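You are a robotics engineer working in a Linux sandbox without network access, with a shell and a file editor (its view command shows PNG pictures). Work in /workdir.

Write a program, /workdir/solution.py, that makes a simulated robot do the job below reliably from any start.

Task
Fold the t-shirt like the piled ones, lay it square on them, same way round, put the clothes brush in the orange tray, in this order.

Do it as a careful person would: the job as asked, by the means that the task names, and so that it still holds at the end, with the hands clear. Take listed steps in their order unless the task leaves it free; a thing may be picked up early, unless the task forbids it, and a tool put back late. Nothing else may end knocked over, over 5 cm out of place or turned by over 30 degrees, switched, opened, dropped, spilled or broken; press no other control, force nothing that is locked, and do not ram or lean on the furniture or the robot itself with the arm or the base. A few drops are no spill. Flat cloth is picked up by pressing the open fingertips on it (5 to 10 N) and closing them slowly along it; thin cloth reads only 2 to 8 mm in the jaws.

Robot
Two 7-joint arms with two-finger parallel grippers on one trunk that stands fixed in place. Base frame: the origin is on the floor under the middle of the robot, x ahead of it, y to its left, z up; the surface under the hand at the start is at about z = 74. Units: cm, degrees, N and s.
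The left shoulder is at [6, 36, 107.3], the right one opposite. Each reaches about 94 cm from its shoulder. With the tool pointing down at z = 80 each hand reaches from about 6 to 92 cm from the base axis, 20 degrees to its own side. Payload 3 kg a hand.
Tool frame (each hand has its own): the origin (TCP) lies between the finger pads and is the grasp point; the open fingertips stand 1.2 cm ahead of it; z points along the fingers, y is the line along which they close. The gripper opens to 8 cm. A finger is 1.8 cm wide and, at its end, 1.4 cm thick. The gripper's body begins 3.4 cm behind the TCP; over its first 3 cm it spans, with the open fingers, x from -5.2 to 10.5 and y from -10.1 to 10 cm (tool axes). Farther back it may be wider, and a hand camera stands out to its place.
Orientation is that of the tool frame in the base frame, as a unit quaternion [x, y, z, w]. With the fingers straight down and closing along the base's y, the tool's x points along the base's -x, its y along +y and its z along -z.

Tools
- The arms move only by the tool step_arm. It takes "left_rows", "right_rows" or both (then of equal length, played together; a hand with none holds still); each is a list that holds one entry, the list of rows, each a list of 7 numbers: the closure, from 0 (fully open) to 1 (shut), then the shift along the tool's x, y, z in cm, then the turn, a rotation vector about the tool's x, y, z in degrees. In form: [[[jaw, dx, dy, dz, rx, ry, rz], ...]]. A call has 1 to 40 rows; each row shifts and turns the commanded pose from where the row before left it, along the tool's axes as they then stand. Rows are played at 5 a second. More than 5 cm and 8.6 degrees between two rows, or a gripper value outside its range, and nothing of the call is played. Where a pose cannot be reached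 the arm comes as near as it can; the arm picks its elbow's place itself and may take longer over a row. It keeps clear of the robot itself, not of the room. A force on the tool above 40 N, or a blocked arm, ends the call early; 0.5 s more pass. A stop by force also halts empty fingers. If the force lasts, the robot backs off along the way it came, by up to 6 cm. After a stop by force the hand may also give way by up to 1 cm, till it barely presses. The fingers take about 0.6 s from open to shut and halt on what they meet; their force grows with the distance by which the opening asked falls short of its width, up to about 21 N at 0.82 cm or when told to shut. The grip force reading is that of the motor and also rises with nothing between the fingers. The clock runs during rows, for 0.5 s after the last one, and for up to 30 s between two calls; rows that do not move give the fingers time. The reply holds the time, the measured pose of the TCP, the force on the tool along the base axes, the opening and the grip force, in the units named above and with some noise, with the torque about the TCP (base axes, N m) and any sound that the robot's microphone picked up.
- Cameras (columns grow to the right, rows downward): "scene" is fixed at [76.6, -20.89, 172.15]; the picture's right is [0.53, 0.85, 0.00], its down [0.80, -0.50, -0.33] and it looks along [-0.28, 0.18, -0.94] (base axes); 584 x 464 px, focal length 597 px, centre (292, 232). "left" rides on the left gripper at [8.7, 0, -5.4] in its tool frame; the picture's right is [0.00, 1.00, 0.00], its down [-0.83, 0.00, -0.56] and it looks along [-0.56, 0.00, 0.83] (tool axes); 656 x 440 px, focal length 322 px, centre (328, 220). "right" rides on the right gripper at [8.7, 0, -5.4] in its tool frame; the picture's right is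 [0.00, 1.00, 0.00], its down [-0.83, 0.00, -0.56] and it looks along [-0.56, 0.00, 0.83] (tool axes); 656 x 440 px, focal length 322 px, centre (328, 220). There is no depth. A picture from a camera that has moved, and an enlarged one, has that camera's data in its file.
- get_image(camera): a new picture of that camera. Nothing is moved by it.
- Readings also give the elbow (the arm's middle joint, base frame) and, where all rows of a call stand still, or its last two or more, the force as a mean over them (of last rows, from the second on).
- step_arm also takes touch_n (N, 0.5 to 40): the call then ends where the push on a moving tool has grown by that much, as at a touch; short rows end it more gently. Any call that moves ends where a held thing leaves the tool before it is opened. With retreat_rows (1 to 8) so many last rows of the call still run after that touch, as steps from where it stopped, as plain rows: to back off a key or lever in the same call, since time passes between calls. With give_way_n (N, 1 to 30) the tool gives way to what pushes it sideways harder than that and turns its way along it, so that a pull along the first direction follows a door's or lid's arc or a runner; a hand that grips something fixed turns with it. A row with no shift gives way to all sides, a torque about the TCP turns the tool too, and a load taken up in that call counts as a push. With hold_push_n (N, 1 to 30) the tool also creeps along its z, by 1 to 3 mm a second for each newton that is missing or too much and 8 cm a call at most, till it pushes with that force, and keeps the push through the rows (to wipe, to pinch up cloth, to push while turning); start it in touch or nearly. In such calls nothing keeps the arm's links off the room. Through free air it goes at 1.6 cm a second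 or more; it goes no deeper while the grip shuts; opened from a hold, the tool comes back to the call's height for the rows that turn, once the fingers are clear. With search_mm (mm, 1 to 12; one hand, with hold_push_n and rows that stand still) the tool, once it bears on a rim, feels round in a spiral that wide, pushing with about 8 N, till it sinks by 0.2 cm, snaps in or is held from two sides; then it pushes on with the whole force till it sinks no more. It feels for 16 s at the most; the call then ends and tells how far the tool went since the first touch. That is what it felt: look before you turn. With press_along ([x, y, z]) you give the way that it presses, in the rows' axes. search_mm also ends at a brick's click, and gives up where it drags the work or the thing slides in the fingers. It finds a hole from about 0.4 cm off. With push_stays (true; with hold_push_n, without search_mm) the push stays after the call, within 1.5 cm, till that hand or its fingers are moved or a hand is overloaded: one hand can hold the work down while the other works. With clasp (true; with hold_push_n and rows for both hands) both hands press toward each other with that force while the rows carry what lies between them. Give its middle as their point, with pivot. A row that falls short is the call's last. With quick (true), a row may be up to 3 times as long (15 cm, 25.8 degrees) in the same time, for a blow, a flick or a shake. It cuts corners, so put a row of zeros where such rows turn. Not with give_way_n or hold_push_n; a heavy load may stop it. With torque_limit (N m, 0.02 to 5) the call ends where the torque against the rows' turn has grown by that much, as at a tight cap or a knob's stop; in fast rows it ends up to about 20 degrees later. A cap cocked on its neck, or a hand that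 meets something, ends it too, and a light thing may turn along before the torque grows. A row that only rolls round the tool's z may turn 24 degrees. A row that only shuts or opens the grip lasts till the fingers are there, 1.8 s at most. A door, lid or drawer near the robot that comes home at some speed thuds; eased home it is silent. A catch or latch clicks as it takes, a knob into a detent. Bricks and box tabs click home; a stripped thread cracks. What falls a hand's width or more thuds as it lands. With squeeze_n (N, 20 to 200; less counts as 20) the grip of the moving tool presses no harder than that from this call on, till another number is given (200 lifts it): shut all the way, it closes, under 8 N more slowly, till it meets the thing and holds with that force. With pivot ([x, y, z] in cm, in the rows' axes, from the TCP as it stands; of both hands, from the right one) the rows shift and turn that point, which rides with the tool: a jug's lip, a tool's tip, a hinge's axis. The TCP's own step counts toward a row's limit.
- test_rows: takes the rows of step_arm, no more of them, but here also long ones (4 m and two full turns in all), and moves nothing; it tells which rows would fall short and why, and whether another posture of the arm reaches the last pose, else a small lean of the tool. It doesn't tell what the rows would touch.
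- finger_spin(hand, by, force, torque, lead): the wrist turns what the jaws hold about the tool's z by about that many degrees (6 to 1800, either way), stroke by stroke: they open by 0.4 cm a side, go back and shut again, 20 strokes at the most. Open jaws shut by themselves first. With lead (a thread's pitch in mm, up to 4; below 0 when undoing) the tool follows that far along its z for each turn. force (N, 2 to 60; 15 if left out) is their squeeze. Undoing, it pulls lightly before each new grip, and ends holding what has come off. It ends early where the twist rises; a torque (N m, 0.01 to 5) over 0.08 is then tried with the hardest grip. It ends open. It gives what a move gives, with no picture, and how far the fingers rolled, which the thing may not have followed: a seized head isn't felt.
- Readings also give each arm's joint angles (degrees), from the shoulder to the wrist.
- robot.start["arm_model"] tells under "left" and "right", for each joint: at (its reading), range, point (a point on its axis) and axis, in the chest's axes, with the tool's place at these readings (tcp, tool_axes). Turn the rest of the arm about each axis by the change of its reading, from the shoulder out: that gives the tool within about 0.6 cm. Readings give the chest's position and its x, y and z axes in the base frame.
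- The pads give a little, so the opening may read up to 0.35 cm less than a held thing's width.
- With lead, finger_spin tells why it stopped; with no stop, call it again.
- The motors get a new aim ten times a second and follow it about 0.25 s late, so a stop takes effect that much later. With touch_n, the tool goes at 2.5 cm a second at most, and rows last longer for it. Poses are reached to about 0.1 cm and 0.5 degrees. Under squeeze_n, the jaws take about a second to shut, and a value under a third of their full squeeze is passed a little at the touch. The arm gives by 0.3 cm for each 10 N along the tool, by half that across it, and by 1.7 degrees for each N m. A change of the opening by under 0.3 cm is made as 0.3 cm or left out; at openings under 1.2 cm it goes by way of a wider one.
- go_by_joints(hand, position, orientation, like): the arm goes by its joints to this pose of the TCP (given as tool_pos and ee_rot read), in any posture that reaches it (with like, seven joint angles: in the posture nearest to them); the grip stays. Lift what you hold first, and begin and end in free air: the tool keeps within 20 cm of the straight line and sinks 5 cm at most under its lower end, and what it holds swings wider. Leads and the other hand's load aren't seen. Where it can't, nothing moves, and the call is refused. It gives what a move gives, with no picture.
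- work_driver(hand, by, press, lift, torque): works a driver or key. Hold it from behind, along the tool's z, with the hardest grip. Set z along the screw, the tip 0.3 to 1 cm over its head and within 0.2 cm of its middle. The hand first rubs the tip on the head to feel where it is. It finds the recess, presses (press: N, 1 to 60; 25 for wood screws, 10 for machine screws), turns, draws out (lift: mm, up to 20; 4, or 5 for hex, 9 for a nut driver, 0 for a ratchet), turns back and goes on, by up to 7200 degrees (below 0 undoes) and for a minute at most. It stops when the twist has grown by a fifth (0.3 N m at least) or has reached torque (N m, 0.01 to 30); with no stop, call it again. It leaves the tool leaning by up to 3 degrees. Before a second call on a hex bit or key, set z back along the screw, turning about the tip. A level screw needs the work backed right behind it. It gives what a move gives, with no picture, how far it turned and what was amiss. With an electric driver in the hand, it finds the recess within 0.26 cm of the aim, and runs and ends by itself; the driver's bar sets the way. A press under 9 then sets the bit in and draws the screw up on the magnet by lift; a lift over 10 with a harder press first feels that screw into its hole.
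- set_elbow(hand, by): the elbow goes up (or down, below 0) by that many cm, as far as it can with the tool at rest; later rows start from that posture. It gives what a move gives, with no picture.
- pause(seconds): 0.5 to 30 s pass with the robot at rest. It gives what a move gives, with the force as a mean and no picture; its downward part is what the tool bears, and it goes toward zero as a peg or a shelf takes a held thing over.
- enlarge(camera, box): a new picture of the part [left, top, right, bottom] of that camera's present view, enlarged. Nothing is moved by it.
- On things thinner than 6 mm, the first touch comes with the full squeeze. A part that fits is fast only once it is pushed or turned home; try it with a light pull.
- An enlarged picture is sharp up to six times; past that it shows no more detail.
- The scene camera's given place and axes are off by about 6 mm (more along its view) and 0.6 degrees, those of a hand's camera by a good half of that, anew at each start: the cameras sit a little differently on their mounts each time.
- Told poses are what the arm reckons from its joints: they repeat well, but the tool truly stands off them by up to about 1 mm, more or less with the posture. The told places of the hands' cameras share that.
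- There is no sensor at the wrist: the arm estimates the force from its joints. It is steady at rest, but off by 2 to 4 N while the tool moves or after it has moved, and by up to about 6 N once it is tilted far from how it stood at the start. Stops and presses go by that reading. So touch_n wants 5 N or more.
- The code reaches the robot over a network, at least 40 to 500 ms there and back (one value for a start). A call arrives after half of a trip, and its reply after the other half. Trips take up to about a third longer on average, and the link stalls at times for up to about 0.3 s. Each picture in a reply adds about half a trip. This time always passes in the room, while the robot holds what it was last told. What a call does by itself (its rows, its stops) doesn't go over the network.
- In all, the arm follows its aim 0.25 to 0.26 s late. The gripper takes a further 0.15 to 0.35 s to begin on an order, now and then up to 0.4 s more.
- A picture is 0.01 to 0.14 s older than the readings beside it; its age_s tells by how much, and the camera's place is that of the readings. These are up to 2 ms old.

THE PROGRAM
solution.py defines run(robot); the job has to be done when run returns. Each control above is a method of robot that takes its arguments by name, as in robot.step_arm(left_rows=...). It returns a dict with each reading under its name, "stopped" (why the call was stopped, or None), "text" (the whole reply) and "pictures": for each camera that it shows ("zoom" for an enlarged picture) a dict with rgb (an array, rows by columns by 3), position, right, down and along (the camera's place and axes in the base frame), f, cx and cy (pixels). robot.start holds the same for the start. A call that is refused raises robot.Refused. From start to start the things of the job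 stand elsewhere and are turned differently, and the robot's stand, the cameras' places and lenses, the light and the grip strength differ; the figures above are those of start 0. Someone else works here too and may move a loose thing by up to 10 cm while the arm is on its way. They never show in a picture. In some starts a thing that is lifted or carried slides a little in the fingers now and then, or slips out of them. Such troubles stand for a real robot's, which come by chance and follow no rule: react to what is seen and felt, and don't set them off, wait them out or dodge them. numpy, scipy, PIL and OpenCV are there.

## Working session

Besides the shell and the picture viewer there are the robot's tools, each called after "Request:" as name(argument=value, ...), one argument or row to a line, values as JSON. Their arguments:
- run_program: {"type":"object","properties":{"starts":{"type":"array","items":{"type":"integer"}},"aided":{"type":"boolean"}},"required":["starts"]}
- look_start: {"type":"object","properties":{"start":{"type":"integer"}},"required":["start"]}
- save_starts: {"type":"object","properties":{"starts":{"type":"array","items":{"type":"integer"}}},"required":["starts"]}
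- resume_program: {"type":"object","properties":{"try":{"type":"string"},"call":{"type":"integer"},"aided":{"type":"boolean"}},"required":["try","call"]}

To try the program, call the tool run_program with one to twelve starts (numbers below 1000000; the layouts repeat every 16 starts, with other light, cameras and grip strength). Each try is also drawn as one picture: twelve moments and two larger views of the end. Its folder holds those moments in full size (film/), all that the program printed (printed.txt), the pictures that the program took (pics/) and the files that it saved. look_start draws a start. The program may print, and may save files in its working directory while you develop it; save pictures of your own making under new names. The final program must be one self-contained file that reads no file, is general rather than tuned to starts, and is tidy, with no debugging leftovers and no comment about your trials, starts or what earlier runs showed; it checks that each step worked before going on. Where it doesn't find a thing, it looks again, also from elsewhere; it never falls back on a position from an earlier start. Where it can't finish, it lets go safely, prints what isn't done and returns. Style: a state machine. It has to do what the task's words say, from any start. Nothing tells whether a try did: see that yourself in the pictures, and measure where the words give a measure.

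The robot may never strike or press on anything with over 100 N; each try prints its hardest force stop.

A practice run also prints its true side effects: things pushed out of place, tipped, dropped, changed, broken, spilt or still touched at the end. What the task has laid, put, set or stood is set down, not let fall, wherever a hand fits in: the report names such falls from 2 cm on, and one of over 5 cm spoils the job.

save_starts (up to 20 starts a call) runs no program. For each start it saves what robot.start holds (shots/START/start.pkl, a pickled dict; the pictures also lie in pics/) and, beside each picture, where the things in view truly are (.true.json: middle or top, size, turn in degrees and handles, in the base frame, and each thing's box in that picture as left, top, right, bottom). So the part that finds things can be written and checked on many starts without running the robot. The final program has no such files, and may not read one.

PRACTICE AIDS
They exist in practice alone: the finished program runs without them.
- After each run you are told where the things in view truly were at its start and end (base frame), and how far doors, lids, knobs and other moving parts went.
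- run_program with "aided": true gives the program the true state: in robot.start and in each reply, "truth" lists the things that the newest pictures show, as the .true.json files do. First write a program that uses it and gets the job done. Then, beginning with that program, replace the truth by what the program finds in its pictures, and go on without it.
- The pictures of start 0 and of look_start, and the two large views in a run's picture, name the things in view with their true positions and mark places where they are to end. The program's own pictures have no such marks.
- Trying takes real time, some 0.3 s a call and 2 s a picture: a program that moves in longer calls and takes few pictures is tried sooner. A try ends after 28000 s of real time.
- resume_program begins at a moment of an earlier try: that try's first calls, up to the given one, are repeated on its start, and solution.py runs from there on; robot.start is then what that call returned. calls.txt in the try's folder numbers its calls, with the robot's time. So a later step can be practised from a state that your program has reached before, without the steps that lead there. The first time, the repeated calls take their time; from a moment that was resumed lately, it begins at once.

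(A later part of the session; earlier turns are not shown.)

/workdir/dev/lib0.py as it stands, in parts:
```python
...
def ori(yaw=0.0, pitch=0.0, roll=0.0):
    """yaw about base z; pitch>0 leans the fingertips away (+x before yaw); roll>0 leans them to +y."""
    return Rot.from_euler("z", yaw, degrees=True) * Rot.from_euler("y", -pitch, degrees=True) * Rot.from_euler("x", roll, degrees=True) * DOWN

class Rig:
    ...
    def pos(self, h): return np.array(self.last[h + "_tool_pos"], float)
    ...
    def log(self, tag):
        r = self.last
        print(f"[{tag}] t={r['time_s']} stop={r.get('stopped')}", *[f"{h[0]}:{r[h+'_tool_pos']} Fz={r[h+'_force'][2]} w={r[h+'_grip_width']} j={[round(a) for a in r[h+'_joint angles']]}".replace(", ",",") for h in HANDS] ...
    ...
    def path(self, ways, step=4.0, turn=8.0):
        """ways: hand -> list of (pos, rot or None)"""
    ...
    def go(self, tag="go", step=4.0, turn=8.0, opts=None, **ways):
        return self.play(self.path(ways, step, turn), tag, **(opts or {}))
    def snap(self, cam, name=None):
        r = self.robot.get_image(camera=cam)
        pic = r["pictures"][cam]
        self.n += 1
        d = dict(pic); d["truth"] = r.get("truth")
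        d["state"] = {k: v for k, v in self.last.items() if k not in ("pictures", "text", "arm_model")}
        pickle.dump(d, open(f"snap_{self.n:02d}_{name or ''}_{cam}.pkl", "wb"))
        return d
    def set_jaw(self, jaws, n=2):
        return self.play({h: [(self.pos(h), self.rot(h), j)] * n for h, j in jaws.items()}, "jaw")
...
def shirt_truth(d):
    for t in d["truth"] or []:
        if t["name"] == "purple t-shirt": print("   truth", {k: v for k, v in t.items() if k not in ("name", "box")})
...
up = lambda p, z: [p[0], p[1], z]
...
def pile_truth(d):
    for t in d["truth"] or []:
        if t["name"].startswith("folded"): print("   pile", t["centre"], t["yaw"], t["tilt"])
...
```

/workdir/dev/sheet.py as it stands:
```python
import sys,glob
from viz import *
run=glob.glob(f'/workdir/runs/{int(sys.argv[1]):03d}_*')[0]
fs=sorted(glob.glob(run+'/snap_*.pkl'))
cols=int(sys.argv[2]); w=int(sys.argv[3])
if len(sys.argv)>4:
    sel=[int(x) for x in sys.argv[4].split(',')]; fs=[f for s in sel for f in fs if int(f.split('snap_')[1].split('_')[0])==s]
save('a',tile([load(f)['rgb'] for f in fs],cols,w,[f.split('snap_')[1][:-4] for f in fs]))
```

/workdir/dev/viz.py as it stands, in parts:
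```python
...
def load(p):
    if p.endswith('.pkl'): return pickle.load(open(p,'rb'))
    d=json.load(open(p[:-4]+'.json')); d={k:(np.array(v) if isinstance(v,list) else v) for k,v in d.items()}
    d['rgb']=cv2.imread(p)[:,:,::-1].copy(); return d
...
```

View /workdir/tmp/a.png

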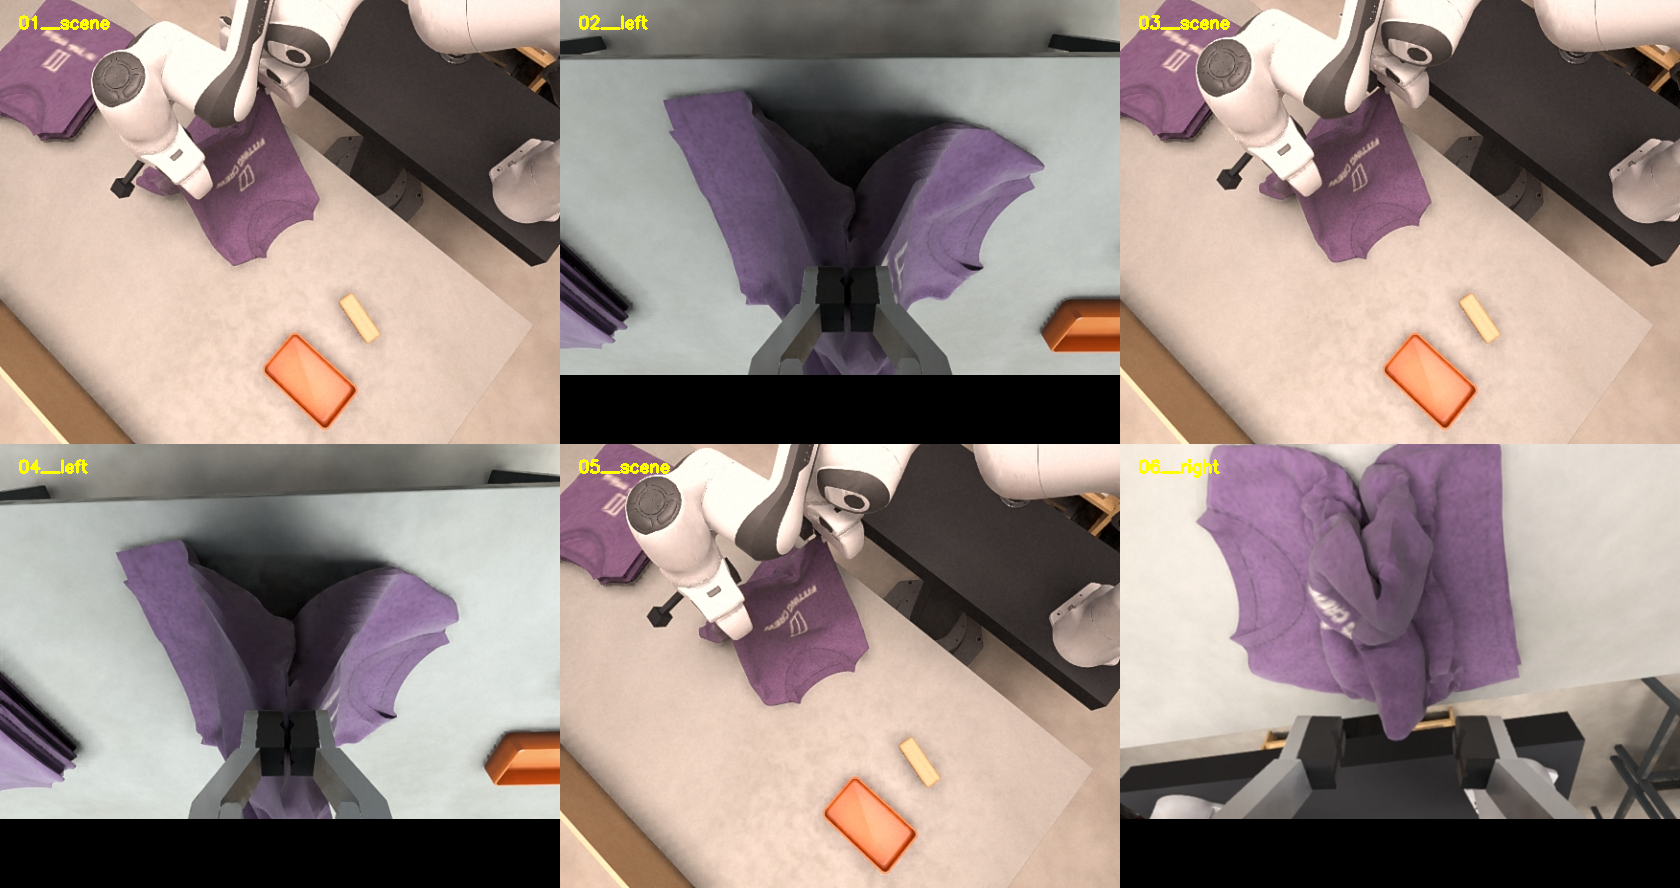

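```bash
cd /workdir; tail -15 runs/015_start9/calls.txt; cat >> dev/lib0.py <<'EOF'
def ok(self, **ways):
    tr = self.path(ways, 6, 12)
    if len(list(tr.values())[0]) > 40: tr = self.path(ways, 12, 24)
    rows = {h + "_rows": [self.rows(h, t)] for h, t in tr.items()}
    r = self.robot.test_rows(**rows)
    good = "every row is in reach" in r["text"]
    if not good: print("   test:", len(list(tr.values())[0]), "rows;", r["text"][:260].replace("\n", " | "))
    return good
Rig.ok = ok
EOF
cat > dev/e14.py <<'EOF'
def run(robot):
    g = Rig(robot)
    hw = 12.75
    def pair(pts, lean=0, **k):
        out = dict(left=[], right=[])
        for x, y, z, a, p in pts:
            d = np.array([math.sin(math.radians(a)), -math.cos(math.radians(a)), 0]) * hw
            c = np.array([x, y, z])
            tilt = Rot.from_euler("y", -p, degrees=True)
            out["left"].append((c - d, tilt * ori(a - 90)))
            out["right"].append((c + d, tilt * ori(a + 90 - 2 * a / 90)))
        return out
    for a1, a2, a3 in ((90, 80, 65), (85, 70, 55), (80, 60, 45), (70, 50, 35)):
        way = pair([(47.5, -20.7, 88, a1, 0), (49, -20.7, 100, a2, 0), (51, -20.7, 113, a3, 0), (58, -20.7, 113, 25, 0), (64, -20.7, 113, 0, 0)])
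        if g.ok(**way): break
    else: return
    print("chosen", a1, a2, a3)
    g.go(step=3, turn=6, **way)
    g.snap("scene"); shirt_truth(g.snap("left"))
    g.go(step=2.5, **pair([(68, -20.7, 113, 0, 0), (67, -20.7, 108, 0, 0), (60, -20.7, 100, 0, 10), (48, -20.7, 88, 0, 25), (38, -20.7, 80, 0, 30), (35, -20.7, 77.5, 0, 30)]))
    g.snap("scene")
    g.set_jaw({"left": 0.5, "right": 0.5}, 1)
    g.go(step=5, turn=8.5, left=[([33, -8, 86], None), ([45, 30, 110], ori(0, -10))], right=[([33, -33.5, 86], None), ([48, -26, 115], ori(0, -20))])
    shirt_truth(g.snap("right")); g.snap("scene")
EOF
cat dev/lib0.py dev/e14.py > solution.py
```

```text
21 65.1 s get_image
22 71.1 s step_arm
23 77.1 s step_arm
24 79.5 s step_arm
25 79.9 s get_image
26 80.4 s get_image
27 81.7 s step_arm
28 82.0 s get_image
29 82.5 s get_image
30 83.8 s step_arm
31 84.0 s get_image
32 85.6 s step_arm
33 87.9 s step_arm
34 88.3 s get_image
35 88.7 s get_image
```

Request:
resume_program(
  try="015_start9",
  call=23,
  aided=true,
)

```text
start 9: the program ran to its end; ended at 79 s after 4 calls; force stops 0; side effects: crew tee is still touched; picture: runs/016_start9/film.png
truly, at the start (base frame, cm): purple t-shirt middle [56.8, -19.4, 75.1], its own corners (two of the hem, then the upper outer ends) [[55.0, -5.6, 77.4], [86.7, -15.1, 74.2], [47.6, 11.1, 74.1], [57.4, -52.8, 74.1]], the middle of its top edge [35.2, -25.2, 74.2], 53% lying open; clothes brush middle [55.2, 24.8, 75.8], turned 75.0 degrees; crew tray top [72.0, 25.0, 74.4], turned -90.0 degrees; orange tray middle [72.0, 25.0, 75.7], turned -90.0 degrees
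truly, at the end (base frame, cm): purple t-shirt middle [48.4, -16.9, 74.7], its own corners (two of the hem, then the upper outer ends) [[41.4, -50.8, 74.2], [61.9, -49.8, 74.2], [43.9, 0.6, 74.8], [54.5, -1.1, 74.6]], the middle of its top edge [48.8, 11.9, 74.2], 53% lying open; clothes brush middle [55.2, 24.8, 75.8], turned 75.0 degrees; crew tray top [72.0, 25.0, 74.4], turned -90.0 degrees
   test: 16 rows; left hand would fall short: row 5, 6, 7, 8, 9, 10, 11 (row 5: the arm would meet the other arm; short by 1.4 cm and 1.0 degrees; another posture of the arm reaches the last pose)
   test: 15 rows; left hand would fall short: row 5, 6, 7, 8 (row 5: the arm would meet the other arm; short by 2.5 cm and 3.0 degrees; another posture of the arm reaches the last pose)
   test: 14 rows; left hand would fall short: row 5, 6 (row 5: the arm would meet the other arm; short by 3.8 cm and 6.0 degrees; another posture of the arm reaches the last pose)
   test: 14 rows; left hand would fall short: row 4, 5 (row 4: the arm would meet the other arm; short by 0.4 cm and 1.0 degrees; another posture of the arm reaches the last pose)
```

```bash
cd /workdir; cat > dev/e14.py <<'EOF'
def run(robot):
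    g = Rig(robot)
    hw = 12.75
    def pair(pts, **k):
        out = dict(left=[], right=[])
        for x, y, z, a, p, r in pts:
            d = np.array([math.sin(math.radians(a)), -math.cos(math.radians(a)), 0]) * hw
            c = np.array([x, y, z])
            tilt = Rot.from_euler("y", -p, degrees=True)
            out["left"].append((c - d, Rot.from_euler("x", -r, degrees=True) * tilt * ori(a - 90)))
            out["right"].append((c + d, Rot.from_euler("x", r, degrees=True) * tilt * ori(a + 90 - 2 * a / 90)))
        return out
    for r in (10, 20, 30, 40):
        way = pair([(47.5, -20.7, 88, 90, 0, r / 2), (47.5, -20.7, 100, 90, 0, r), (49, -20.7, 113, 85, 0, r), (53, -20.7, 113, 55, 0, r), (58, -20.7, 113, 25, 0, r / 2), (64, -20.7, 113, 0, 0, 0)])
        if g.ok(**way): break
    else: return
    print("chosen", r)
    g.go(step=3, turn=6, **way)
    g.snap("scene"); shirt_truth(g.snap("left"))
    g.go(step=2.5, **pair([(68, -20.7, 113, 0, 0, 0), (67, -20.7, 108, 0, 0, 0), (60, -20.7, 100, 0, 10, 0), (48, -20.7, 88, 0, 25, 0), (38, -20.7, 80, 0, 30, 0), (35, -20.7, 77.5, 0, 30, 0)]))
    g.snap("scene")
    g.set_jaw({"left": 0.5, "right": 0.5}, 1)
    g.go(step=5, turn=8.5, left=[([33, -8, 86], None), ([45, 30, 110], ori(0, -10))], right=[([33, -33.5, 86], None), ([48, -26, 115], ori(0, -20))])
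    shirt_truth(g.snap("right")); g.snap("scene")
EOF
cat dev/lib0.py dev/e14.py > solution.py
```

```text
(no output)
```

Request:
resume_program(
  try="015_start9",
  call=23,
  aided=true,
)

```text
start 9: the program ran to its end; ended at 99 s after 11 calls; force stops 0; side effects: none; picture: runs/017_start9/film.png
truly, at the start (base frame, cm): purple t-shirt middle [56.8, -19.4, 75.1], its own corners (two of the hem, then the upper outer ends) [[55.0, -5.6, 77.4], [86.7, -15.1, 74.2], [47.6, 11.1, 74.1], [57.4, -52.8, 74.1]], the middle of its top edge [35.2, -25.2, 74.2], 53% lying open; clothes brush middle [55.2, 24.8, 75.8], turned 75.0 degrees; crew tray top [72.0, 25.0, 74.4], turned -90.0 degrees; orange tray middle [72.0, 25.0, 75.7], turned -90.0 degrees
truly, at the end (base frame, cm): purple t-shirt middle [67.6, -19.6, 77.4], its own corners (two of the hem, then the upper outer ends) [[65.0, -3.0, 74.2], [66.7, -34.9, 74.1], [65.0, -26.0, 75.6], [67.8, -9.6, 74.1]], the middle of its top edge [72.8, -22.0, 74.2], 17% lying open; clothes brush middle [55.2, 24.8, 75.8], turned 75.0 degrees; crew tray top [72.0, 25.0, 74.4], turned -90.0 degrees; orange tray middle [72.0, 25.0, 75.7], turned -90.0 degrees
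   test: 17 rows; left hand would fall short: row 6, 7, 8 (row 6: the arm would meet the other arm; short by 2.5 cm and 1.0 degrees; another posture of the arm reaches the last pose)
chosen 20
(131s) [go] t=85.4 stop=None l:[64.31,-7.88,112.35] Fz=-2.2 w=0.24 j=[15,42,39,57,-24,89,-43] r:[63.87,-33.27,112.62] Fz=-0.2 w=0.62 j=[36,4,-34,106,2,70,-89]
   truth {'centre': [64.0, -20.0, 94.3], 'corners': [[72.5, -5.4, 80.0], [60.6, -1.4, 78.6], [59.3, -37.1, 81.7], [68.7, -36.9, 80.4]], 'top_z': 113.0, 'own_corners': [[59.7, -2.3, 79.0], [62.0, -34.2, 80.5], [61.1, -27.9, 85.5], [63.4, -10.3, 81.0]], 'lies_open': 0.11, 'neck': [66.3, -23.4, 76.9]}
(164s) [go] t=89.5 stop=None l:[67.57,-7.85,113.14] Fz=-1.0 w=0.24 j=[26,56,34,26,-29,101,-49] r:[67.95,-33.49,113.0] Fz=0.3 w=0.62 j=[66,42,-86,93,42,86,-113]
   SHORT: ['left hand out of reach, approached as far as the arm can: row 2 (row 2: the arm is stretched; short by 0.4 cm and 0.0 degrees)', 'stops so far: 1, the hardest at 40 N']
(189s) [jaw] t=92.1 stop=None l:[67.61,-7.99,112.89] Fz=-0.4 w=4.05 j=[26,56,34,26,-28,101,-49] r:[67.95,-33.5,113.02] Fz=0.9 w=4.0 j=[66,41,-87,93,42,85,-113]
(199s) [go] t=97.7 stop=None l:[45.16,30.12,109.99] Fz=-0.2 w=4.05 j=[-21,-24,26,135,11,77,-2] r:[48.05,-25.99,115.07] Fz=0.4 w=4.0 j=[95,58,-114,111,41,115,-29]
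   truth {'centre': [67.6, -19.6, 77.4], 'corners': [[78.1, -4.8, 74.3], [64.1, -0.2, 77.4], [63.1, -36.4, 80.6], [74.1, -34.9, 74.2]], 'top_z': 83.5, 'own_corners': [[65.0, -3.0, 74.2], [66.7, -34.9, 74.1], [65.0, -26.0, 75.6], [67.8, -9.6, 74.1]], 'lies_open': 0.17, 'neck': [72.8, -22.0, 74.2]}
```

```bash
cd /workdir; tail -12 runs/017_start9/calls.txt; cd dev; python sheet.py 17 2 700 1,2
```

```text
23 77.1 s step_arm
24 77.4 s test_rows
25 77.7 s test_rows
26 85.4 s step_arm
27 85.7 s get_image
28 86.2 s get_image
29 89.5 s step_arm
30 89.8 s get_image
31 92.1 s step_arm
32 97.7 s step_arm
33 98.0 s get_image
34 98.5 s get_image
```

View /workdir/tmp/a.png

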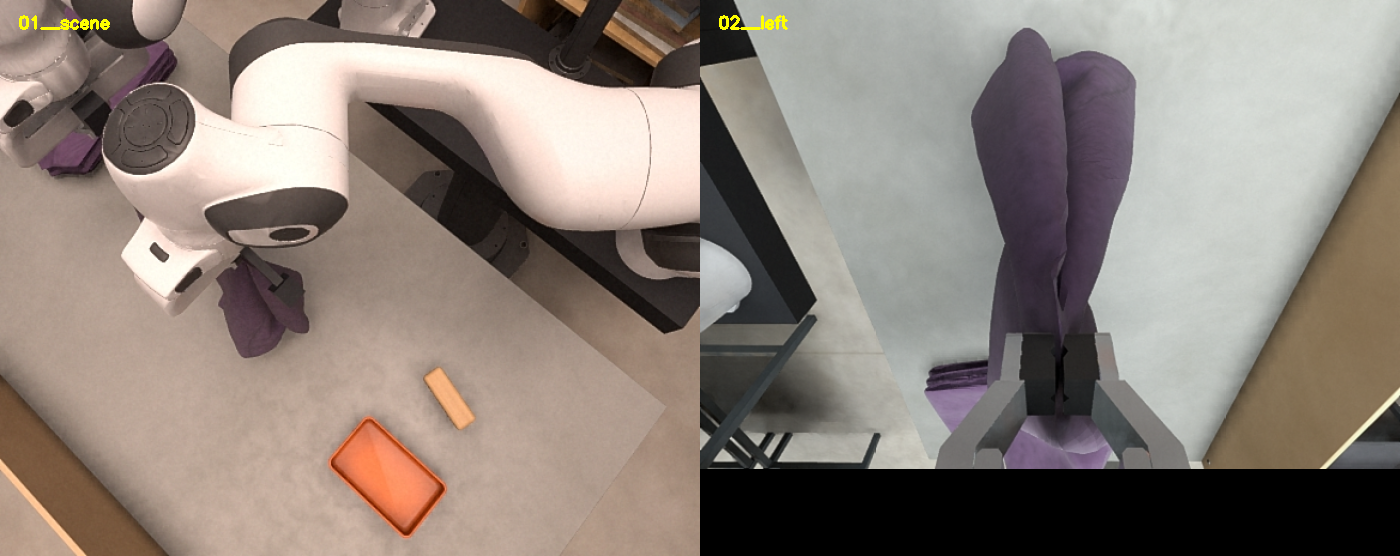

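```bash
cd /workdir; python - <<'EOF'
import pickle,json,glob
d=pickle.load(open('runs/012_start9/snap_03__right.pkl','rb'))
for t in d['truth']: print(t)
for s in range(16):
    for f in sorted(glob.glob(f'shots/{s}/**/*.true.json',recursive=True)):
        T=json.load(open(f))
        T=T if isinstance(T,list) else T.get('things',T)
        names=[t['name'] for t in T]
        if any('fold' in n for n in names):
            print(s,f.split('/')[-1],[(t['name'],t.get('centre'),t.get('yaw')) for t in T if 'fold' in t['name']]); break
EOF
```

```text
{'name': 'purple t-shirt', 'centre': [48.3, -16.7, 74.7], 'corners': [[65.7, -50.4, 75.5], [62.8, 11.7, 75.4], [36.9, 13.5, 76.1], [32.5, -52.6, 74.4]], 'top_z': 76.6, 'own_corners': [[41.6, -52.5, 74.2], [61.9, -51.4, 74.2], [43.8, 2.0, 74.9], [54.2, 0.2, 74.4]], 'lies_open': 0.55, 'neck': [48.6, 13.3, 74.2]}
{'name': 'clothes brush', 'centre': [55.2, 24.8, 75.8], 'size': [11.0, 3.8, 3.6], 'yaw': 75.0, 'tilt': 0, 'foot_top_z': [74.0, 77.6]}
{'name': 'crew tray', 'top': [72.0, 25.0, 74.4], 'size': [17.2, 10.2], 'yaw': -90.0}
{'name': 'orange tray', 'centre': [72.0, 25.0, 75.7], 'size': [18.0, 11.0, 3.5], 'yaw': -90.0, 'tilt': 0, 'foot_top_z': [74.0, 77.5]}
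```

```bash
cd /workdir; grep -h pile runs/*/printed.txt | head -8; python - <<'EOF'
import pickle,json,glob
seen=0
for f in sorted(glob.glob('runs/*/snap_*.pkl')):
    d=pickle.load(open(f,'rb'))
    T=[t for t in d.get('truth') or [] if 'fold' in t['name']]
    if T:
        print(f)
        for t in T: print('   ',t)
        seen+=1
        if seen>3: break
EOF
cat shots/9/*/*right*.true.json shots/9/*right*.true.json 2>/dev/null | head -c 2500
```

```text
runs/003_start9/snap_03__left.pkl
    {'name': 'folded purple t-shirt', 'centre': [58.2, -72.1, 78.9], 'size': [28.6, 37.2, 2.0], 'yaw': -79.0, 'tilt': 0, 'foot_top_z': [77.9, 79.9]}
    {'name': 'folded purple t-shirt', 'centre': [58.2, -71.5, 76.9], 'size': [28.6, 37.2, 2.0], 'yaw': -78.0, 'tilt': 0, 'foot_top_z': [76.0, 77.9]}
    {'name': 'folded purple t-shirt', 'centre': [57.8, -72.2, 75.0], 'size': [28.6, 37.2, 2.0], 'yaw': -80.0, 'tilt': 0, 'foot_top_z': [74.0, 76.0]}
runs/003_start9/snap_04__right.pkl
    {'name': 'folded purple t-shirt', 'centre': [58.2, -72.1, 78.9], 'size': [28.6, 37.2, 2.0], 'yaw': -79.0, 'tilt': 0, 'foot_top_z': [77.9, 79.9]}
    {'name': 'folded purple t-shirt', 'centre': [58.2, -71.5, 76.9], 'size': [28.6, 37.2, 2.0], 'yaw': -78.0, 'tilt': 0, 'foot_top_z': [76.0, 77.9]}
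    {'name': 'folded purple t-shirt', 'centre': [57.8, -72.2, 75.0], 'size': [28.6, 37.2, 2.0], 'yaw': -80.0, 'tilt': 0, 'foot_top_z': [74.0, 76.0]}
runs/003_start9/snap_05__scene.pkl
    {'name': 'folded purple t-shirt', 'centre': [58.2, -72.1, 78.9], 'size': [28.6, 37.2, 2.0], 'yaw': -79.0, 'tilt': 0, 'foot_top_z': [77.9, 79.9]}
    {'name': 'folded purple t-shirt', 'centre': [58.2, -71.5, 76.9], 'size': [28.6, 37.2, 2.0], 'yaw': -78.0, 'tilt': 0, 'foot_top_z': [76.0, 77.9]}
    {'name': 'folded purple t-shirt', 'centre': [57.8, -72.2, 75.0], 'size': [28.6, 37.2, 2.0], 'yaw': -80.0, 'tilt': 0, 'foot_top_z': [74.0, 76.0]}
runs/003_start9/snap_06__right.pkl
    {'name': 'folded purple t-shirt', 'centre': [58.2, -72.1, 78.9], 'size': [28.6, 37.2, 2.0], 'yaw': -79.0, 'tilt': 0, 'foot_top_z': [77.9, 79.9]}
    {'name': 'folded purple t-shirt', 'centre': [58.2, -71.5, 76.9], 'size': [28.6, 37.2, 2.0], 'yaw': -78.0, 'tilt': 0, 'foot_top_z': [76.0, 77.9]}
    {'name': 'folded purple t-shirt', 'centre': [57.8, -72.2, 75.0], 'size': [28.6, 37.2, 2.0], 'yaw': -80.0, 'tilt': 0, 'foot_top_z': [74.0, 76.0]}
{"time_s": 0.0, "things": [{"name": "purple t-shirt", "centre": [56.8, -19.4, 75.1], "corners": [[86.7, -15.1, 74.2], [49.7, 12.8, 74.3], [33.7, -33.2, 74.2], [58.8, -52.7, 74.1]], "top_z": 79.8, "own_corners": [[55.0, -5.6, 77.4], [86.7, -15.1, 74.2], [47.6, 11.1, 74.1], [57.4, -52.8, 74.1]], "lies_open": 0.53, "neck": [35.2, -25.2, 74.2], "box": [15, 0, 656, 313]}, {"name": "clothes brush", "centre": [55.2, 24.8, 75.8], "size": [11.0, 3.8, 3.6], "yaw": 75.0, "tilt": 0, "foot_top_z": [74.0, 77.6]}, {"name": "crew tray", "top": [72.0, 25.0, 74.4], "size": [17.2, 10.2], "yaw": -90.0}, {"name": "orange tray", "centre": [72.0, 25.0, 75.7], "size": [18.0, 11.0, 3.5], "yaw": -90.0, "tilt":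 0, "foot_top_z": [74.0, 77.5], "box": [589, 203, 656, 283]}]}
```

```bash
cd /workdir; cat > dev/e15.py <<'EOF'
def run(robot):
    g = Rig(robot)
    C = np.array([58.2, -72.1, 0])
    g.go(step=5, turn=8.5, right=[([50, -70, 108], ori(0, -10))])
    pile_truth(g.snap("right"))
    g.go(step=5, turn=8.5, right=[(up(C, 88), ori(0)), (up(C, 81.5), None)])
    g.last = robot.step_arm(right_rows=[[[0, 0, 0, 0, 0, 0, 0]] * 3], hold_push_n=8); g.log("press")
    g.last = robot.step_arm(right_rows=[[[0, 0, -1.0, 0, 0, 0, 0]] * 4], hold_push_n=8); g.log("drag"); print(g.last["right_force"])
    g.go(step=5, turn=8.5, right=[(up(g.pos("right"), 88), None), ([50, -70, 108], ori(0, -10))])
    d = g.snap("right"); pile_truth(d)
    low = min((t for t in d["truth"] if t["name"].startswith("folded")), key=lambda t: t["centre"][2])
    a = low["yaw"] + 90
    n = np.array([-math.sin(math.radians(a)), math.cos(math.radians(a)), 0])
    P = np.array(low["centre"]) - n * 22
    R = Rot.from_euler("z", a, degrees=True) * Rot.from_euler("x", 33, degrees=True) * ori(-90)
    g.go(step=5, turn=8.5, right=[(up(P, 92), R), (up(P, 76.2), None)])
    g.snap("right")
    for k in range(3):
        g.go(step=1.5, right=[(g.pos("right") + n * 4.5, None)]); print(g.last["right_force"])
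    g.snap("right"); g.snap("scene")
    g.go(step=5, turn=8.5, right=[(g.pos("right") - n * 3, None), (up(g.pos("right") - n * 3, 92), None), ([50, -70, 108], ori(0, -10))])
    pile_truth(g.snap("right"))
EOF
cat dev/lib0.py dev/e15.py > solution.py
```

```text
(no output)
```

Request:
run_program(
  starts=[9],
  aided=true,
)

```text
start 9: the program ran to its end; ended at 24 s after 16 calls; force stops 0; side effects: none; picture: runs/018_start9/film.png
truly, at the start (base frame, cm): purple t-shirt middle [56.8, -19.4, 75.1], its own corners (two of the hem, then the upper outer ends) [[55.0, -5.6, 77.4], [86.7, -15.1, 74.2], [47.6, 11.1, 74.1], [57.4, -52.8, 74.1]], the middle of its top edge [35.2, -25.2, 74.2], 53% lying open; clothes brush middle [55.2, 24.8, 75.8], turned 75.0 degrees; crew tray top [72.0, 25.0, 74.4], turned -90.0 degrees; orange tray middle [72.0, 25.0, 75.7], turned -90.0 degrees
truly, at the end (base frame, cm): purple t-shirt middle [56.8, -19.4, 75.1], its own corners (two of the hem, then the upper outer ends) [[55.0, -5.6, 77.4], [86.7, -15.1, 74.2], [47.6, 11.1, 74.1], [57.4, -52.8, 74.1]], the middle of its top edge [35.2, -25.2, 74.2], 53% lying open; clothes brush middle [55.2, 24.8, 75.8], turned 75.0 degrees; crew tray top [72.0, 25.0, 74.4], turned -90.0 degrees; folded purple t-shirt middle [58.3, -72.6, 78.9], turned -79.0 degrees; folded purple t-shirt middle [58.3, -71.9, 76.9], turned -78.0 degrees; folded purple t-shirt middle [57.8, -72.6, 75.0], turned -80.0 degrees; orange tray middle [72.0, 25.0, 75.7], turned -90.0 degrees
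(3s) [go] t=2.7 stop=None l:[50.25,19.97,106.18] Fz=0.0 w=8.01 j=[14,-12,6,134,1,58,19] r:[49.93,-70.07,108.13] Fz=0.2 w=8.01 j=[-13,6,-24,108,-3,74,-36]
   pile [58.2, -72.1, 78.9] -79.0 0
   pile [58.2, -71.5, 76.9] -78.0 0
   pile [57.8, -72.2, 75.0] -80.0 0
(7s) [go] t=5.6 stop=None l:[50.26,19.94,106.18] Fz=-1.0 w=8.01 j=[14,-12,6,134,2,58,19] r:[58.17,-72.13,81.37] Fz=-0.4 w=8.01 j=[-20,37,-15,107,14,38,-44]
(9s) [press] t=7.0 stop=None l:[50.24,19.96,106.18] Fz=-1.2 w=8.01 j=[14,-12,6,134,2,58,19] r:[58.13,-72.1,80.73] Fz=4.3 w=8.01 j=[-20,38,-15,107,15,37,-44]
(12s) [drag] t=8.7 stop=None l:[50.24,19.95,106.18] Fz=0.1 w=8.01 j=[14,-12,6,134,2,58,19] r:[58.12,-76.19,80.43] Fz=10.1 w=8.01 j=[-24,42,-15,101,15,40,-47]
[-0.6, 2.7, 10.1]
(15s) [go] t=10.9 stop=None l:[50.27,19.93,106.17] Fz=-0.4 w=8.01 j=[14,-12,6,134,2,58,19] r:[49.94,-69.87,107.68] Fz=-0.4 w=8.01 j=[-15,6,-22,110,-4,73,-35]
   pile [58.3, -72.6, 78.9] -79.0 0
   pile [58.3, -71.9, 76.9] -78.0 0
   pile [57.8, -72.6, 75.0] -80.0 0
(19s) [go] t=14.1 stop=None l:[50.25,19.95,106.18] Fz=-2.3 w=8.01 j=[14,-12,6,134,2,58,19] r:[56.91,-84.58,98.27] Fz=1.0 w=8.01 j=[-40,66,-21,25,23,114,0]
   SHORT: ['right hand out of reach, approached as far as the arm can: row 7 (row 7: the arm is stretched; short by 3.0 cm and 8.0 degrees)']
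(22s) [go] t=16.1 stop=None l:[50.24,19.94,106.19] Fz=-0.7 w=8.01 j=[14,-12,6,134,2,58,19] r:[56.18,-80.15,98.31] Fz=1.9 w=8.01 j=[-30,46,-22,63,19,98,-3]
[-0.7, -0.4, 1.9]
(24s) [go] t=17.8 stop=None l:[50.23,19.95,106.18] Fz=-0.1 w=8.01 j=[14,-12,6,134,2,58,19] r:[55.33,-75.65,98.37] Fz=0.1 w=8.01 j=[-25,37,-22,78,18,92,-1]
[0.1, -0.2, 0.1]
(25s) [go] t=19.4 stop=None l:[50.25,19.95,106.17] Fz=-0.5 w=8.01 j=[14,-12,6,134,2,58,19] r:[54.56,-71.28,98.37] Fz=-0.2 w=8.01 j=[-21,30,-22,89,17,87,1]
[-0.1, -1.1, -0.2]
(30s) [go] t=23.1 stop=None l:[50.26,19.94,106.17] Fz=-0.6 w=8.01 j=[14,-12,6,134,2,58,19] r:[50.09,-69.95,107.95] Fz=-1.7 w=8.01 j=[-17,6,-20,109,-4,74,-35]
   pile [58.3, -72.6, 78.9] -79.0 0
   pile [58.3, -71.9, 76.9] -78.0 0
   pile [57.8, -72.6, 75.0] -80.0 0
```

```bash
cd /workdir; cat > dev/e15.py <<'EOF'
def run(robot):
    g = Rig(robot)
    C = np.array([58.2, -72.1, 0])
    for push, dy, dx, rz in ((15, -1, 0, 0), (22, 1, 0, 0), (29, -1, 0, 0), (22, 0, 1, 0), (22, 0, 0, 2.5)):
        g.go(step=5, turn=8.5, right=[(up(C, 88), ori(0)), (up(C, 81.2), None)])
        g.last = robot.step_arm(right_rows=[[[0, 0, 0, 0, 0, 0, 0]] * 5 + [[0, dx, dy, 0, 0, 0, rz]] * 5], hold_push_n=push); g.log("drag"); print(push, dy, dx, rz, g.last["right_force"])
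        g.go(step=5, turn=8.5, right=[(up(g.pos("right"), 88), None), ([56, -72, 100], ori(0, 0))])
        d = g.snap("right"); pile_truth(d)
        C = np.array(max((t for t in d["truth"] if t["name"].startswith("folded")), key=lambda t: t["centre"][2])["centre"])
EOF
cat dev/lib0.py dev/e15.py > solution.py
```

```text
(no output)
```

Request:
run_program(
  starts=[9],
  aided=true,
)

```text
start 9: the program ran to its end; ended at 36 s after 20 calls; force stops 5, the hardest at 40 N; side effects: none; picture: runs/019_start9/film.png
truly, at the start (base frame, cm): purple t-shirt middle [56.8, -19.4, 75.1], its own corners (two of the hem, then the upper outer ends) [[55.0, -5.6, 77.4], [86.7, -15.1, 74.2], [47.6, 11.1, 74.1], [57.4, -52.8, 74.1]], the middle of its top edge [35.2, -25.2, 74.2], 53% lying open; clothes brush middle [55.2, 24.8, 75.8], turned 75.0 degrees; crew tray top [72.0, 25.0, 74.4], turned -90.0 degrees; orange tray middle [72.0, 25.0, 75.7], turned -90.0 degrees
truly, at the end (base frame, cm): purple t-shirt middle [56.8, -19.4, 75.1], its own corners (two of the hem, then the upper outer ends) [[55.0, -5.6, 77.4], [86.7, -15.1, 74.2], [47.6, 11.1, 74.1], [57.4, -52.8, 74.1]], the middle of its top edge [35.2, -25.2, 74.2], 53% lying open; clothes brush middle [55.2, 24.8, 75.8], turned 75.0 degrees; crew tray top [72.0, 25.0, 74.4], turned -90.0 degrees; folded purple t-shirt middle [58.7, -72.5, 78.9], turned -79.0 degrees; folded purple t-shirt middle [58.6, -71.9, 76.9], turned -78.0 degrees; folded purple t-shirt middle [58.0, -72.6, 75.0], turned -80.0 degrees; orange tray middle [72.0, 25.0, 75.7], turned -90.0 degrees
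.2 w=8.01 j=[14,-12,6,134,2,58,19] r:[55.93,-72.04,99.69] Fz=-0.7 w=8.01 j=[-21,16,-16,109,5,56,-39]
   pile [58.5, -72.4, 78.9] -79.0 0
   pile [58.4, -71.8, 76.9] -78.0 0
   pile [57.9, -72.4, 75.0] -80.0 0
(20s) [go] t=17.1 stop=None l:[50.23,19.97,106.18] Fz=-1.1 w=8.01 j=[14,-12,6,134,2,58,19] r:[58.58,-72.45,81.32] Fz=-0.1 w=8.01 j=[-24,37,-11,106,11,38,-42]
(24s) [drag] t=19.8 stop=stopped in row 8 (right hand): the force on the tool passed its limit at 40 N (the readings are from after the stop); the commanded pose is now the measured one l:[50.23,19.97,106.18] Fz=-0.6 w=8.01 j=[14,-12,6,134,2,58,19] r:[58.69,-72.76,80.18] Fz=4.3 w=8.01 j=[-24,39,-11,105,12,37,-42]
29 -1 0 0 [-0.4, -1.0, 4.3]
(27s) [go] t=21.7 stop=None l:[50.27,19.93,106.16] Fz=0.0 w=8.01 j=[14,-12,6,134,2,58,19] r:[55.92,-71.92,99.93] Fz=0.4 w=8.01 j=[-22,16,-15,109,5,56,-39]
   pile [58.6, -72.5, 78.9] -79.0 0
   pile [58.5, -71.9, 76.9] -78.0 0
   pile [58.0, -72.5, 75.0] -80.0 0
(30s) [go] t=24.0 stop=None l:[50.23,19.97,106.19] Fz=0.1 w=8.01 j=[14,-12,6,134,2,58,19] r:[58.65,-72.59,81.29] Fz=-0.2 w=8.01 j=[-24,38,-11,106,11,38,-42]
(32s) [drag] t=26.0 stop=stopped in row 6 (right hand): the force on the tool passed its limit at 40 N (the readings are from after the stop); the commanded pose is now the measured one l:[50.24,19.96,106.18] Fz=0.0 w=8.01 j=[14,-12,6,134,2,58,19] r:[58.63,-72.52,80.11] Fz=3.0 w=8.01 j=[-25,39,-10,106,11,37,-42]
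22 0 1 0 [-0.7, -0.1, 3.0]
(35s) [go] t=27.8 stop=None l:[50.27,19.94,106.17] Fz=0.8 w=8.01 j=[14,-12,6,134,2,58,19] r:[55.99,-72.0,99.63] Fz=0.8 w=8.01 j=[-22,16,-14,109,5,55,-39]
   pile [58.6, -72.5, 78.9] -79.0 0
   pile [58.5, -71.9, 76.9] -78.0 0
   pile [58.0, -72.6, 75.0] -80.0 0
(38s) [go] t=30.1 stop=None l:[50.23,19.97,106.19] Fz=-0.8 w=8.01 j=[14,-12,6,134,2,58,19] r:[58.62,-72.54,81.32] Fz=-0.1 w=8.01 j=[-25,37,-10,106,10,38,-41]
(42s) [drag] t=33.2 stop=stopped in row 10 (right hand): the force on the tool passed its limit at 40 N (the readings are from after the stop); the commanded pose is now the measured one l:[50.23,19.97,106.18] Fz=-1.0 w=8.01 j=[14,-12,6,134,2,58,19] r:[58.73,-72.62,80.15] Fz=5.9 w=7.99 j=[-24,39,-11,105,12,37,-37]
22 0 0 2.5 [0.4, -1.5, 5.9]
(46s) [go] t=35.1 stop=None l:[50.23,19.96,106.18] Fz=-0.5 w=8.01 j=[14,-12,6,134,2,58,19] r:[55.89,-71.95,99.89] Fz=-0.7 w=8.01 j=[-23,16,-14,109,5,55,-39]
   pile [58.7, -72.5, 78.9] -79.0 0
   pile [58.6, -71.9, 76.9] -78.0 0
   pile [58.0, -72.6, 75.0] -80.0 0
```

```bash
cd /workdir; grep -v "\[go\]" runs/019_start9/printed.txt | sed 's/l:.*r:/r:/'
```

```text
(5s) [drag] t=6.1 stop=stopped in row 9 (right hand): the force on the tool passed its limit at 40 N (the readings are from after the stop); the commanded pose is now the measured one r:[58.32,-74.56,80.18] Fz=6.3 w=8.01 j=[-25,40,-12,103,13,38,-44]
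15 -1 0 0 [-0.5, 2.0, 6.3]
   pile [58.4, -72.7, 78.9] -79.0 0
   pile [58.3, -72.0, 76.9] -78.0 0
   pile [57.9, -72.6, 75.0] -80.0 0
(14s) [drag] t=13.0 stop=stopped in row 9 (right hand): the force on the tool passed its limit at 40 N (the readings are from after the stop); the commanded pose is now the measured one r:[58.45,-70.94,80.09] Fz=8.9 w=7.96 j=[-23,38,-11,108,12,36,-41]
22 1 0 0 [-3.3, 2.1, 8.9]
   pile [58.5, -72.4, 78.9] -79.0 0
   pile [58.4, -71.8, 76.9] -78.0 0
   pile [57.9, -72.4, 75.0] -80.0 0
(24s) [drag] t=19.8 stop=stopped in row 8 (right hand): the force on the tool passed its limit at 40 N (the readings are from after the stop); the commanded pose is now the measured one r:[58.69,-72.76,80.18] Fz=4.3 w=8.01 j=[-24,39,-11,105,12,37,-42]
29 -1 0 0 [-0.4, -1.0, 4.3]
   pile [58.6, -72.5, 78.9] -79.0 0
   pile [58.5, -71.9, 76.9] -78.0 0
   pile [58.0, -72.5, 75.0] -80.0 0
(32s) [drag] t=26.0 stop=stopped in row 6 (right hand): the force on the tool passed its limit at 40 N (the readings are from after the stop); the commanded pose is now the measured one r:[58.63,-72.52,80.11] Fz=3.0 w=8.01 j=[-25,39,-10,106,11,37,-42]
22 0 1 0 [-0.7, -0.1, 3.0]
   pile [58.6, -72.5, 78.9] -79.0 0
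   pile [58.5, -71.9, 76.9] -78.0 0
   pile [58.0, -72.6, 75.0] -80.0 0
(42s) [drag] t=33.2 stop=stopped in row 10 (right hand): the force on the tool passed its limit at 40 N (the readings are from after the stop); the commanded pose is now the measured one r:[58.73,-72.62,80.15] Fz=5.9 w=7.99 j=[-24,39,-11,105,12,37,-37]
22 0 0 2.5 [0.4, -1.5, 5.9]
   pile [58.7, -72.5, 78.9] -79.0 0
   pile [58.6, -71.9, 76.9] -78.0 0
   pile [58.0, -72.6, 75.0] -80.0 0
```

```bash
cd /workdir; cat > dev/e15.py <<'EOF'
def run(robot):
    g = Rig(robot)
    C = np.array([58.2, -72.1, 0])
    g.go(step=5, turn=8.5, right=[(up(C, 88), ori(0)), (up(C, 81.2), None)])
    for z in (80.6, 80.4, 80.25):
        g.go(step=0.2, right=[(up(C, z), None)]); g.last = robot.pause(seconds=0.5); print("F", z, g.last["right_force"], g.last["right_tool_pos"])
    for k in range(3):
        g.last = robot.step_arm(right_rows=[[[0, 0, -0.5, 0, 0, 0, 0]] * 4]); print("drag", g.last["right_force"], g.last["right_tool_pos"], g.last["stopped"])
    g.go(step=5, turn=8.5, right=[(up(g.pos("right"), 88), None), ([56, -72, 100], ori(0, 0))])
    d = g.snap("right"); pile_truth(d)
    low = min((t for t in d["truth"] if t["name"].startswith("folded")), key=lambda t: t["centre"][2])
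    a = low["yaw"] + 90
    n = np.array([math.cos(math.radians(a)), math.sin(math.radians(a)), 0])
    P = np.array(low["centre"]) - n * 22.5
    R = Rot.from_euler("z", a, degrees=True) * Rot.from_euler("y", -33, degrees=True) * ori(180)
    R2 = Rot.from_euler("z", a, degrees=True) * Rot.from_euler("y", -48, degrees=True) * ori(0)
    g.go(step=5, turn=8.5, right=[(up(P, 92), R2), (up(P, 76.2), None)])
    g.snap("right")
    for k in range(4):
        g.go(step=1.0, right=[(g.pos("right") + n * 2.5, None)]); print("push", g.last["right_force"])
    g.snap("right"); g.snap("scene")
    g.go(step=5, turn=8.5, right=[(g.pos("right") - n * 3, None), (up(g.pos("right") - n * 3, 92), None), ([56, -72, 100], ori(0, 0))])
    pile_truth(g.snap("right"))
EOF
cat dev/lib0.py dev/e15.py > solution.py
```

```text
(no output)
```

Request:
run_program(
  starts=[9],
  aided=true,
)

```text
start 9: the program ran to its end; ended at 33 s after 22 calls; force stops 2, the hardest at 46 N; side effects: none; picture: runs/020_start9/film.png
truly, at the start (base frame, cm): purple t-shirt middle [56.8, -19.4, 75.1], its own corners (two of the hem, then the upper outer ends) [[55.0, -5.6, 77.4], [86.7, -15.1, 74.2], [47.6, 11.1, 74.1], [57.4, -52.8, 74.1]], the middle of its top edge [35.2, -25.2, 74.2], 53% lying open; clothes brush middle [55.2, 24.8, 75.8], turned 75.0 degrees; crew tray top [72.0, 25.0, 74.4], turned -90.0 degrees; orange tray middle [72.0, 25.0, 75.7], turned -90.0 degrees
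truly, at the end (base frame, cm): purple t-shirt middle [56.8, -19.4, 75.1], its own corners (two of the hem, then the upper outer ends) [[55.0, -5.6, 77.4], [86.7, -15.1, 74.2], [47.6, 11.1, 74.1], [57.4, -52.8, 74.1]], the middle of its top edge [35.2, -25.2, 74.2], 53% lying open; clothes brush middle [55.2, 24.8, 75.8], turned 75.0 degrees; crew tray top [72.0, 25.0, 74.4], turned -90.0 degrees; folded purple t-shirt middle [59.1, -73.2, 78.9], turned -79.0 degrees; folded purple t-shirt middle [59.0, -72.4, 76.9], turned -78.0 degrees; folded purple t-shirt middle [58.4, -73.0, 75.0], turned -80.0 degrees; orange tray middle [72.0, 25.0, 75.7], turned -90.0 degrees
13s) [go] t=10.2 stop=None l:[50.24,19.96,106.18] Fz=-0.5 w=8.01 j=[14,-12,6,134,2,58,19] r:[58.24,-72.11,80.23] Fz=5.2 w=7.99 j=[-23,38,-12,107,13,36,-43]
F 80.25 [-1.5, -0.6, 5.2] [58.25, -72.12, 80.24]
drag [-0.4, 3.2, 5.2] [58.22, -74.14, 80.27] None
drag [-1.6, 3.1, 6.0] [58.19, -76.17, 80.23] None
drag [-0.4, 3.0, 6.4] [58.25, -78.17, 80.24] None
(28s) [go] t=18.4 stop=None l:[50.23,19.97,106.18] Fz=0.4 w=8.01 j=[14,-12,6,134,2,58,19] r:[55.91,-71.93,99.81] Fz=1.3 w=8.01 j=[-21,16,-16,109,5,56,-39]
   pile [58.5, -73.2, 78.9] -79.0 0
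   pile [58.4, -72.4, 76.9] -78.0 0
   pile [58.0, -73.0, 75.0] -80.0 0
(32s) [go] t=21.7 stop=None l:[50.25,20.03,106.18] Fz=0.1 w=8.01 j=[14,-12,6,134,1,58,19] r:[35.88,-76.97,76.29] Fz=1.7 w=8.01 j=[-50,33,-14,130,94,52,-155]
(35s) [go] t=23.6 stop=None l:[50.26,19.98,106.15] Fz=0.2 w=8.01 j=[14,-12,6,134,1,58,19] r:[38.36,-76.45,76.15] Fz=2.4 w=8.01 j=[-48,33,-13,129,96,50,-154]
push [0.6, 1.1, 2.4]
(37s) [go] t=25.0 stop=None l:[50.21,19.97,106.18] Fz=0.5 w=8.01 j=[14,-12,6,134,2,58,19] r:[39.53,-76.48,76.09] Fz=0.8 w=8.01 j=[-47,34,-12,128,96,49,-152]
push [-24.6, -2.7, 0.8]
(39s) [go] t=26.3 stop=stopped in row 3 (right hand): the force on the tool passed its limit at 45 N (the readings are from after the stop); the commanded pose is now the measured one l:[50.27,20.06,106.16] Fz=-1.1 w=8.01 j=[14,-12,6,134,2,58,19] r:[39.56,-76.5,76.07] Fz=6.1 w=8.01 j=[-46,34,-12,128,96,49,-151]
   SHORT: ['stops so far: 1, the hardest at 45 N', 'stopped in row 3 (right hand): the force on the tool passed its limit at 45 N (the readings are from after the stop); the commanded pose is now the measured one']
push [-6.0, 4.1, 6.1]
(42s) [go] t=28.0 stop=stopped in row 3 (right hand): the force on the tool passed its limit at 46 N (the readings are from after the stop); the commanded pose is now the measured one l:[50.26,20.04,106.17] Fz=-0.8 w=8.01 j=[14,-13,6,134,2,58,19] r:[39.69,-76.6,75.95] Fz=4.9 w=8.01 j=[-46,34,-13,127,95,48,-149]
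   SHORT: ['stops so far: 2, the hardest at 46 N', 'stopped in row 3 (right hand): the force on the tool passed its limit at 46 N (the readings are from after the stop); the commanded pose is now the measured one']
push [-4.4, 4.5, 4.9]
(49s) [go] t=32.9 stop=None l:[50.26,19.98,106.11] Fz=-1.2 w=8.01 j=[14,-12,6,134,2,58,19] r:[55.86,-71.98,100.02] Fz=-0.7 w=8.01 j=[-20,16,-16,109,5,55,-39]
   pile [59.1, -73.2, 78.9] -79.0 0
   pile [59.0, -72.4, 76.9] -78.0 0
   pile [58.4, -73.0, 75.0] -80.0 0
```

```bash
cd /workdir; cat runs/020_start9/printed.txt | sed 's/l:.*r:/r:/'
```

```text
(3s) [go] t=3.5 stop=None r:[58.18,-72.14,81.26] Fz=-0.7 w=8.01 j=[-22,37,-13,107,13,37,-43]
(5s) [go] t=5.1 stop=None r:[58.18,-72.08,80.71] Fz=4.6 w=8.01 j=[-22,38,-12,107,13,37,-43]
F 80.6 [-0.4, 0.1, 1.7] [58.19, -72.06, 80.71]
(10s) [go] t=7.6 stop=None r:[58.25,-72.12,80.54] Fz=10.9 w=8.01 j=[-23,38,-12,107,13,37,-43]
F 80.4 [-0.9, 0.9, 3.5] [58.22, -72.08, 80.5]
(13s) [go] t=10.2 stop=None r:[58.24,-72.11,80.23] Fz=5.2 w=7.99 j=[-23,38,-12,107,13,36,-43]
F 80.25 [-1.5, -0.6, 5.2] [58.25, -72.12, 80.24]
drag [-0.4, 3.2, 5.2] [58.22, -74.14, 80.27] None
drag [-1.6, 3.1, 6.0] [58.19, -76.17, 80.23] None
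drag [-0.4, 3.0, 6.4] [58.25, -78.17, 80.24] None
(28s) [go] t=18.4 stop=None r:[55.91,-71.93,99.81] Fz=1.3 w=8.01 j=[-21,16,-16,109,5,56,-39]
   pile [58.5, -73.2, 78.9] -79.0 0
   pile [58.4, -72.4, 76.9] -78.0 0
   pile [58.0, -73.0, 75.0] -80.0 0
(32s) [go] t=21.7 stop=None r:[35.88,-76.97,76.29] Fz=1.7 w=8.01 j=[-50,33,-14,130,94,52,-155]
(35s) [go] t=23.6 stop=None r:[38.36,-76.45,76.15] Fz=2.4 w=8.01 j=[-48,33,-13,129,96,50,-154]
push [0.6, 1.1, 2.4]
(37s) [go] t=25.0 stop=None r:[39.53,-76.48,76.09] Fz=0.8 w=8.01 j=[-47,34,-12,128,96,49,-152]
push [-24.6, -2.7, 0.8]
(39s) [go] t=26.3 stop=stopped in row 3 (right hand): the force on the tool passed its limit at 45 N (the readings are from after the stop); the commanded pose is now the measured one r:[39.56,-76.5,76.07] Fz=6.1 w=8.01 j=[-46,34,-12,128,96,49,-151]
   SHORT: ['stops so far: 1, the hardest at 45 N', 'stopped in row 3 (right hand): the force on the tool passed its limit at 45 N (the readings are from after the stop); the commanded pose is now the measured one']
push [-6.0, 4.1, 6.1]
(42s) [go] t=28.0 stop=stopped in row 3 (right hand): the force on the tool passed its limit at 46 N (the readings are from after the stop); the commanded pose is now the measured one r:[39.69,-76.6,75.95] Fz=4.9 w=8.01 j=[-46,34,-13,127,95,48,-149]
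   SHORT: ['stops so far: 2, the hardest at 46 N', 'stopped in row 3 (right hand): the force on the tool passed its limit at 46 N (the readings are from after the stop); the commanded pose is now the measured one']
push [-4.4, 4.5, 4.9]
(49s) [go] t=32.9 stop=None r:[55.86,-71.98,100.02] Fz=-0.7 w=8.01 j=[-20,16,-16,109,5,55,-39]
   pile [59.1, -73.2, 78.9] -79.0 0
   pile [59.0, -72.4, 76.9] -78.0 0
   pile [58.4, -73.0, 75.0] -80.0 0
```

```bash
cd /workdir; cat > dev/e15.py <<'EOF'
def run(robot):
    g = Rig(robot)
    C = np.array([57.8, -72.2, 0]); a = 10
    n = np.array([math.cos(math.radians(a)), math.sin(math.radians(a)), 0])
    m = np.array([-n[1], n[0], 0])
    P = C + m * 17.5
    R = Rot.from_euler("z", a, degrees=True) * Rot.from_euler("x", -33, degrees=True) * ori(90)
    P = P - n * 10
    g.go(step=5, turn=8.5, right=[(up(P, 92), R), (up(P, 76.2), None)])
    g.snap("right")
    for k in range(4):
        g.go(step=1.0, right=[(g.pos("right") - m * 2.5, None)]); print("push", g.last["right_force"])
    g.snap("right"); g.snap("scene")
    g.go(step=5, turn=8.5, right=[(g.pos("right") + m * 3, None), (up(g.pos("right") + m * 3, 92), None), ([56, -72, 100], ori(0, 0))])
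    pile_truth(g.snap("right"))
EOF
cat dev/lib0.py dev/e15.py > solution.py
```

```text
(no output)
```

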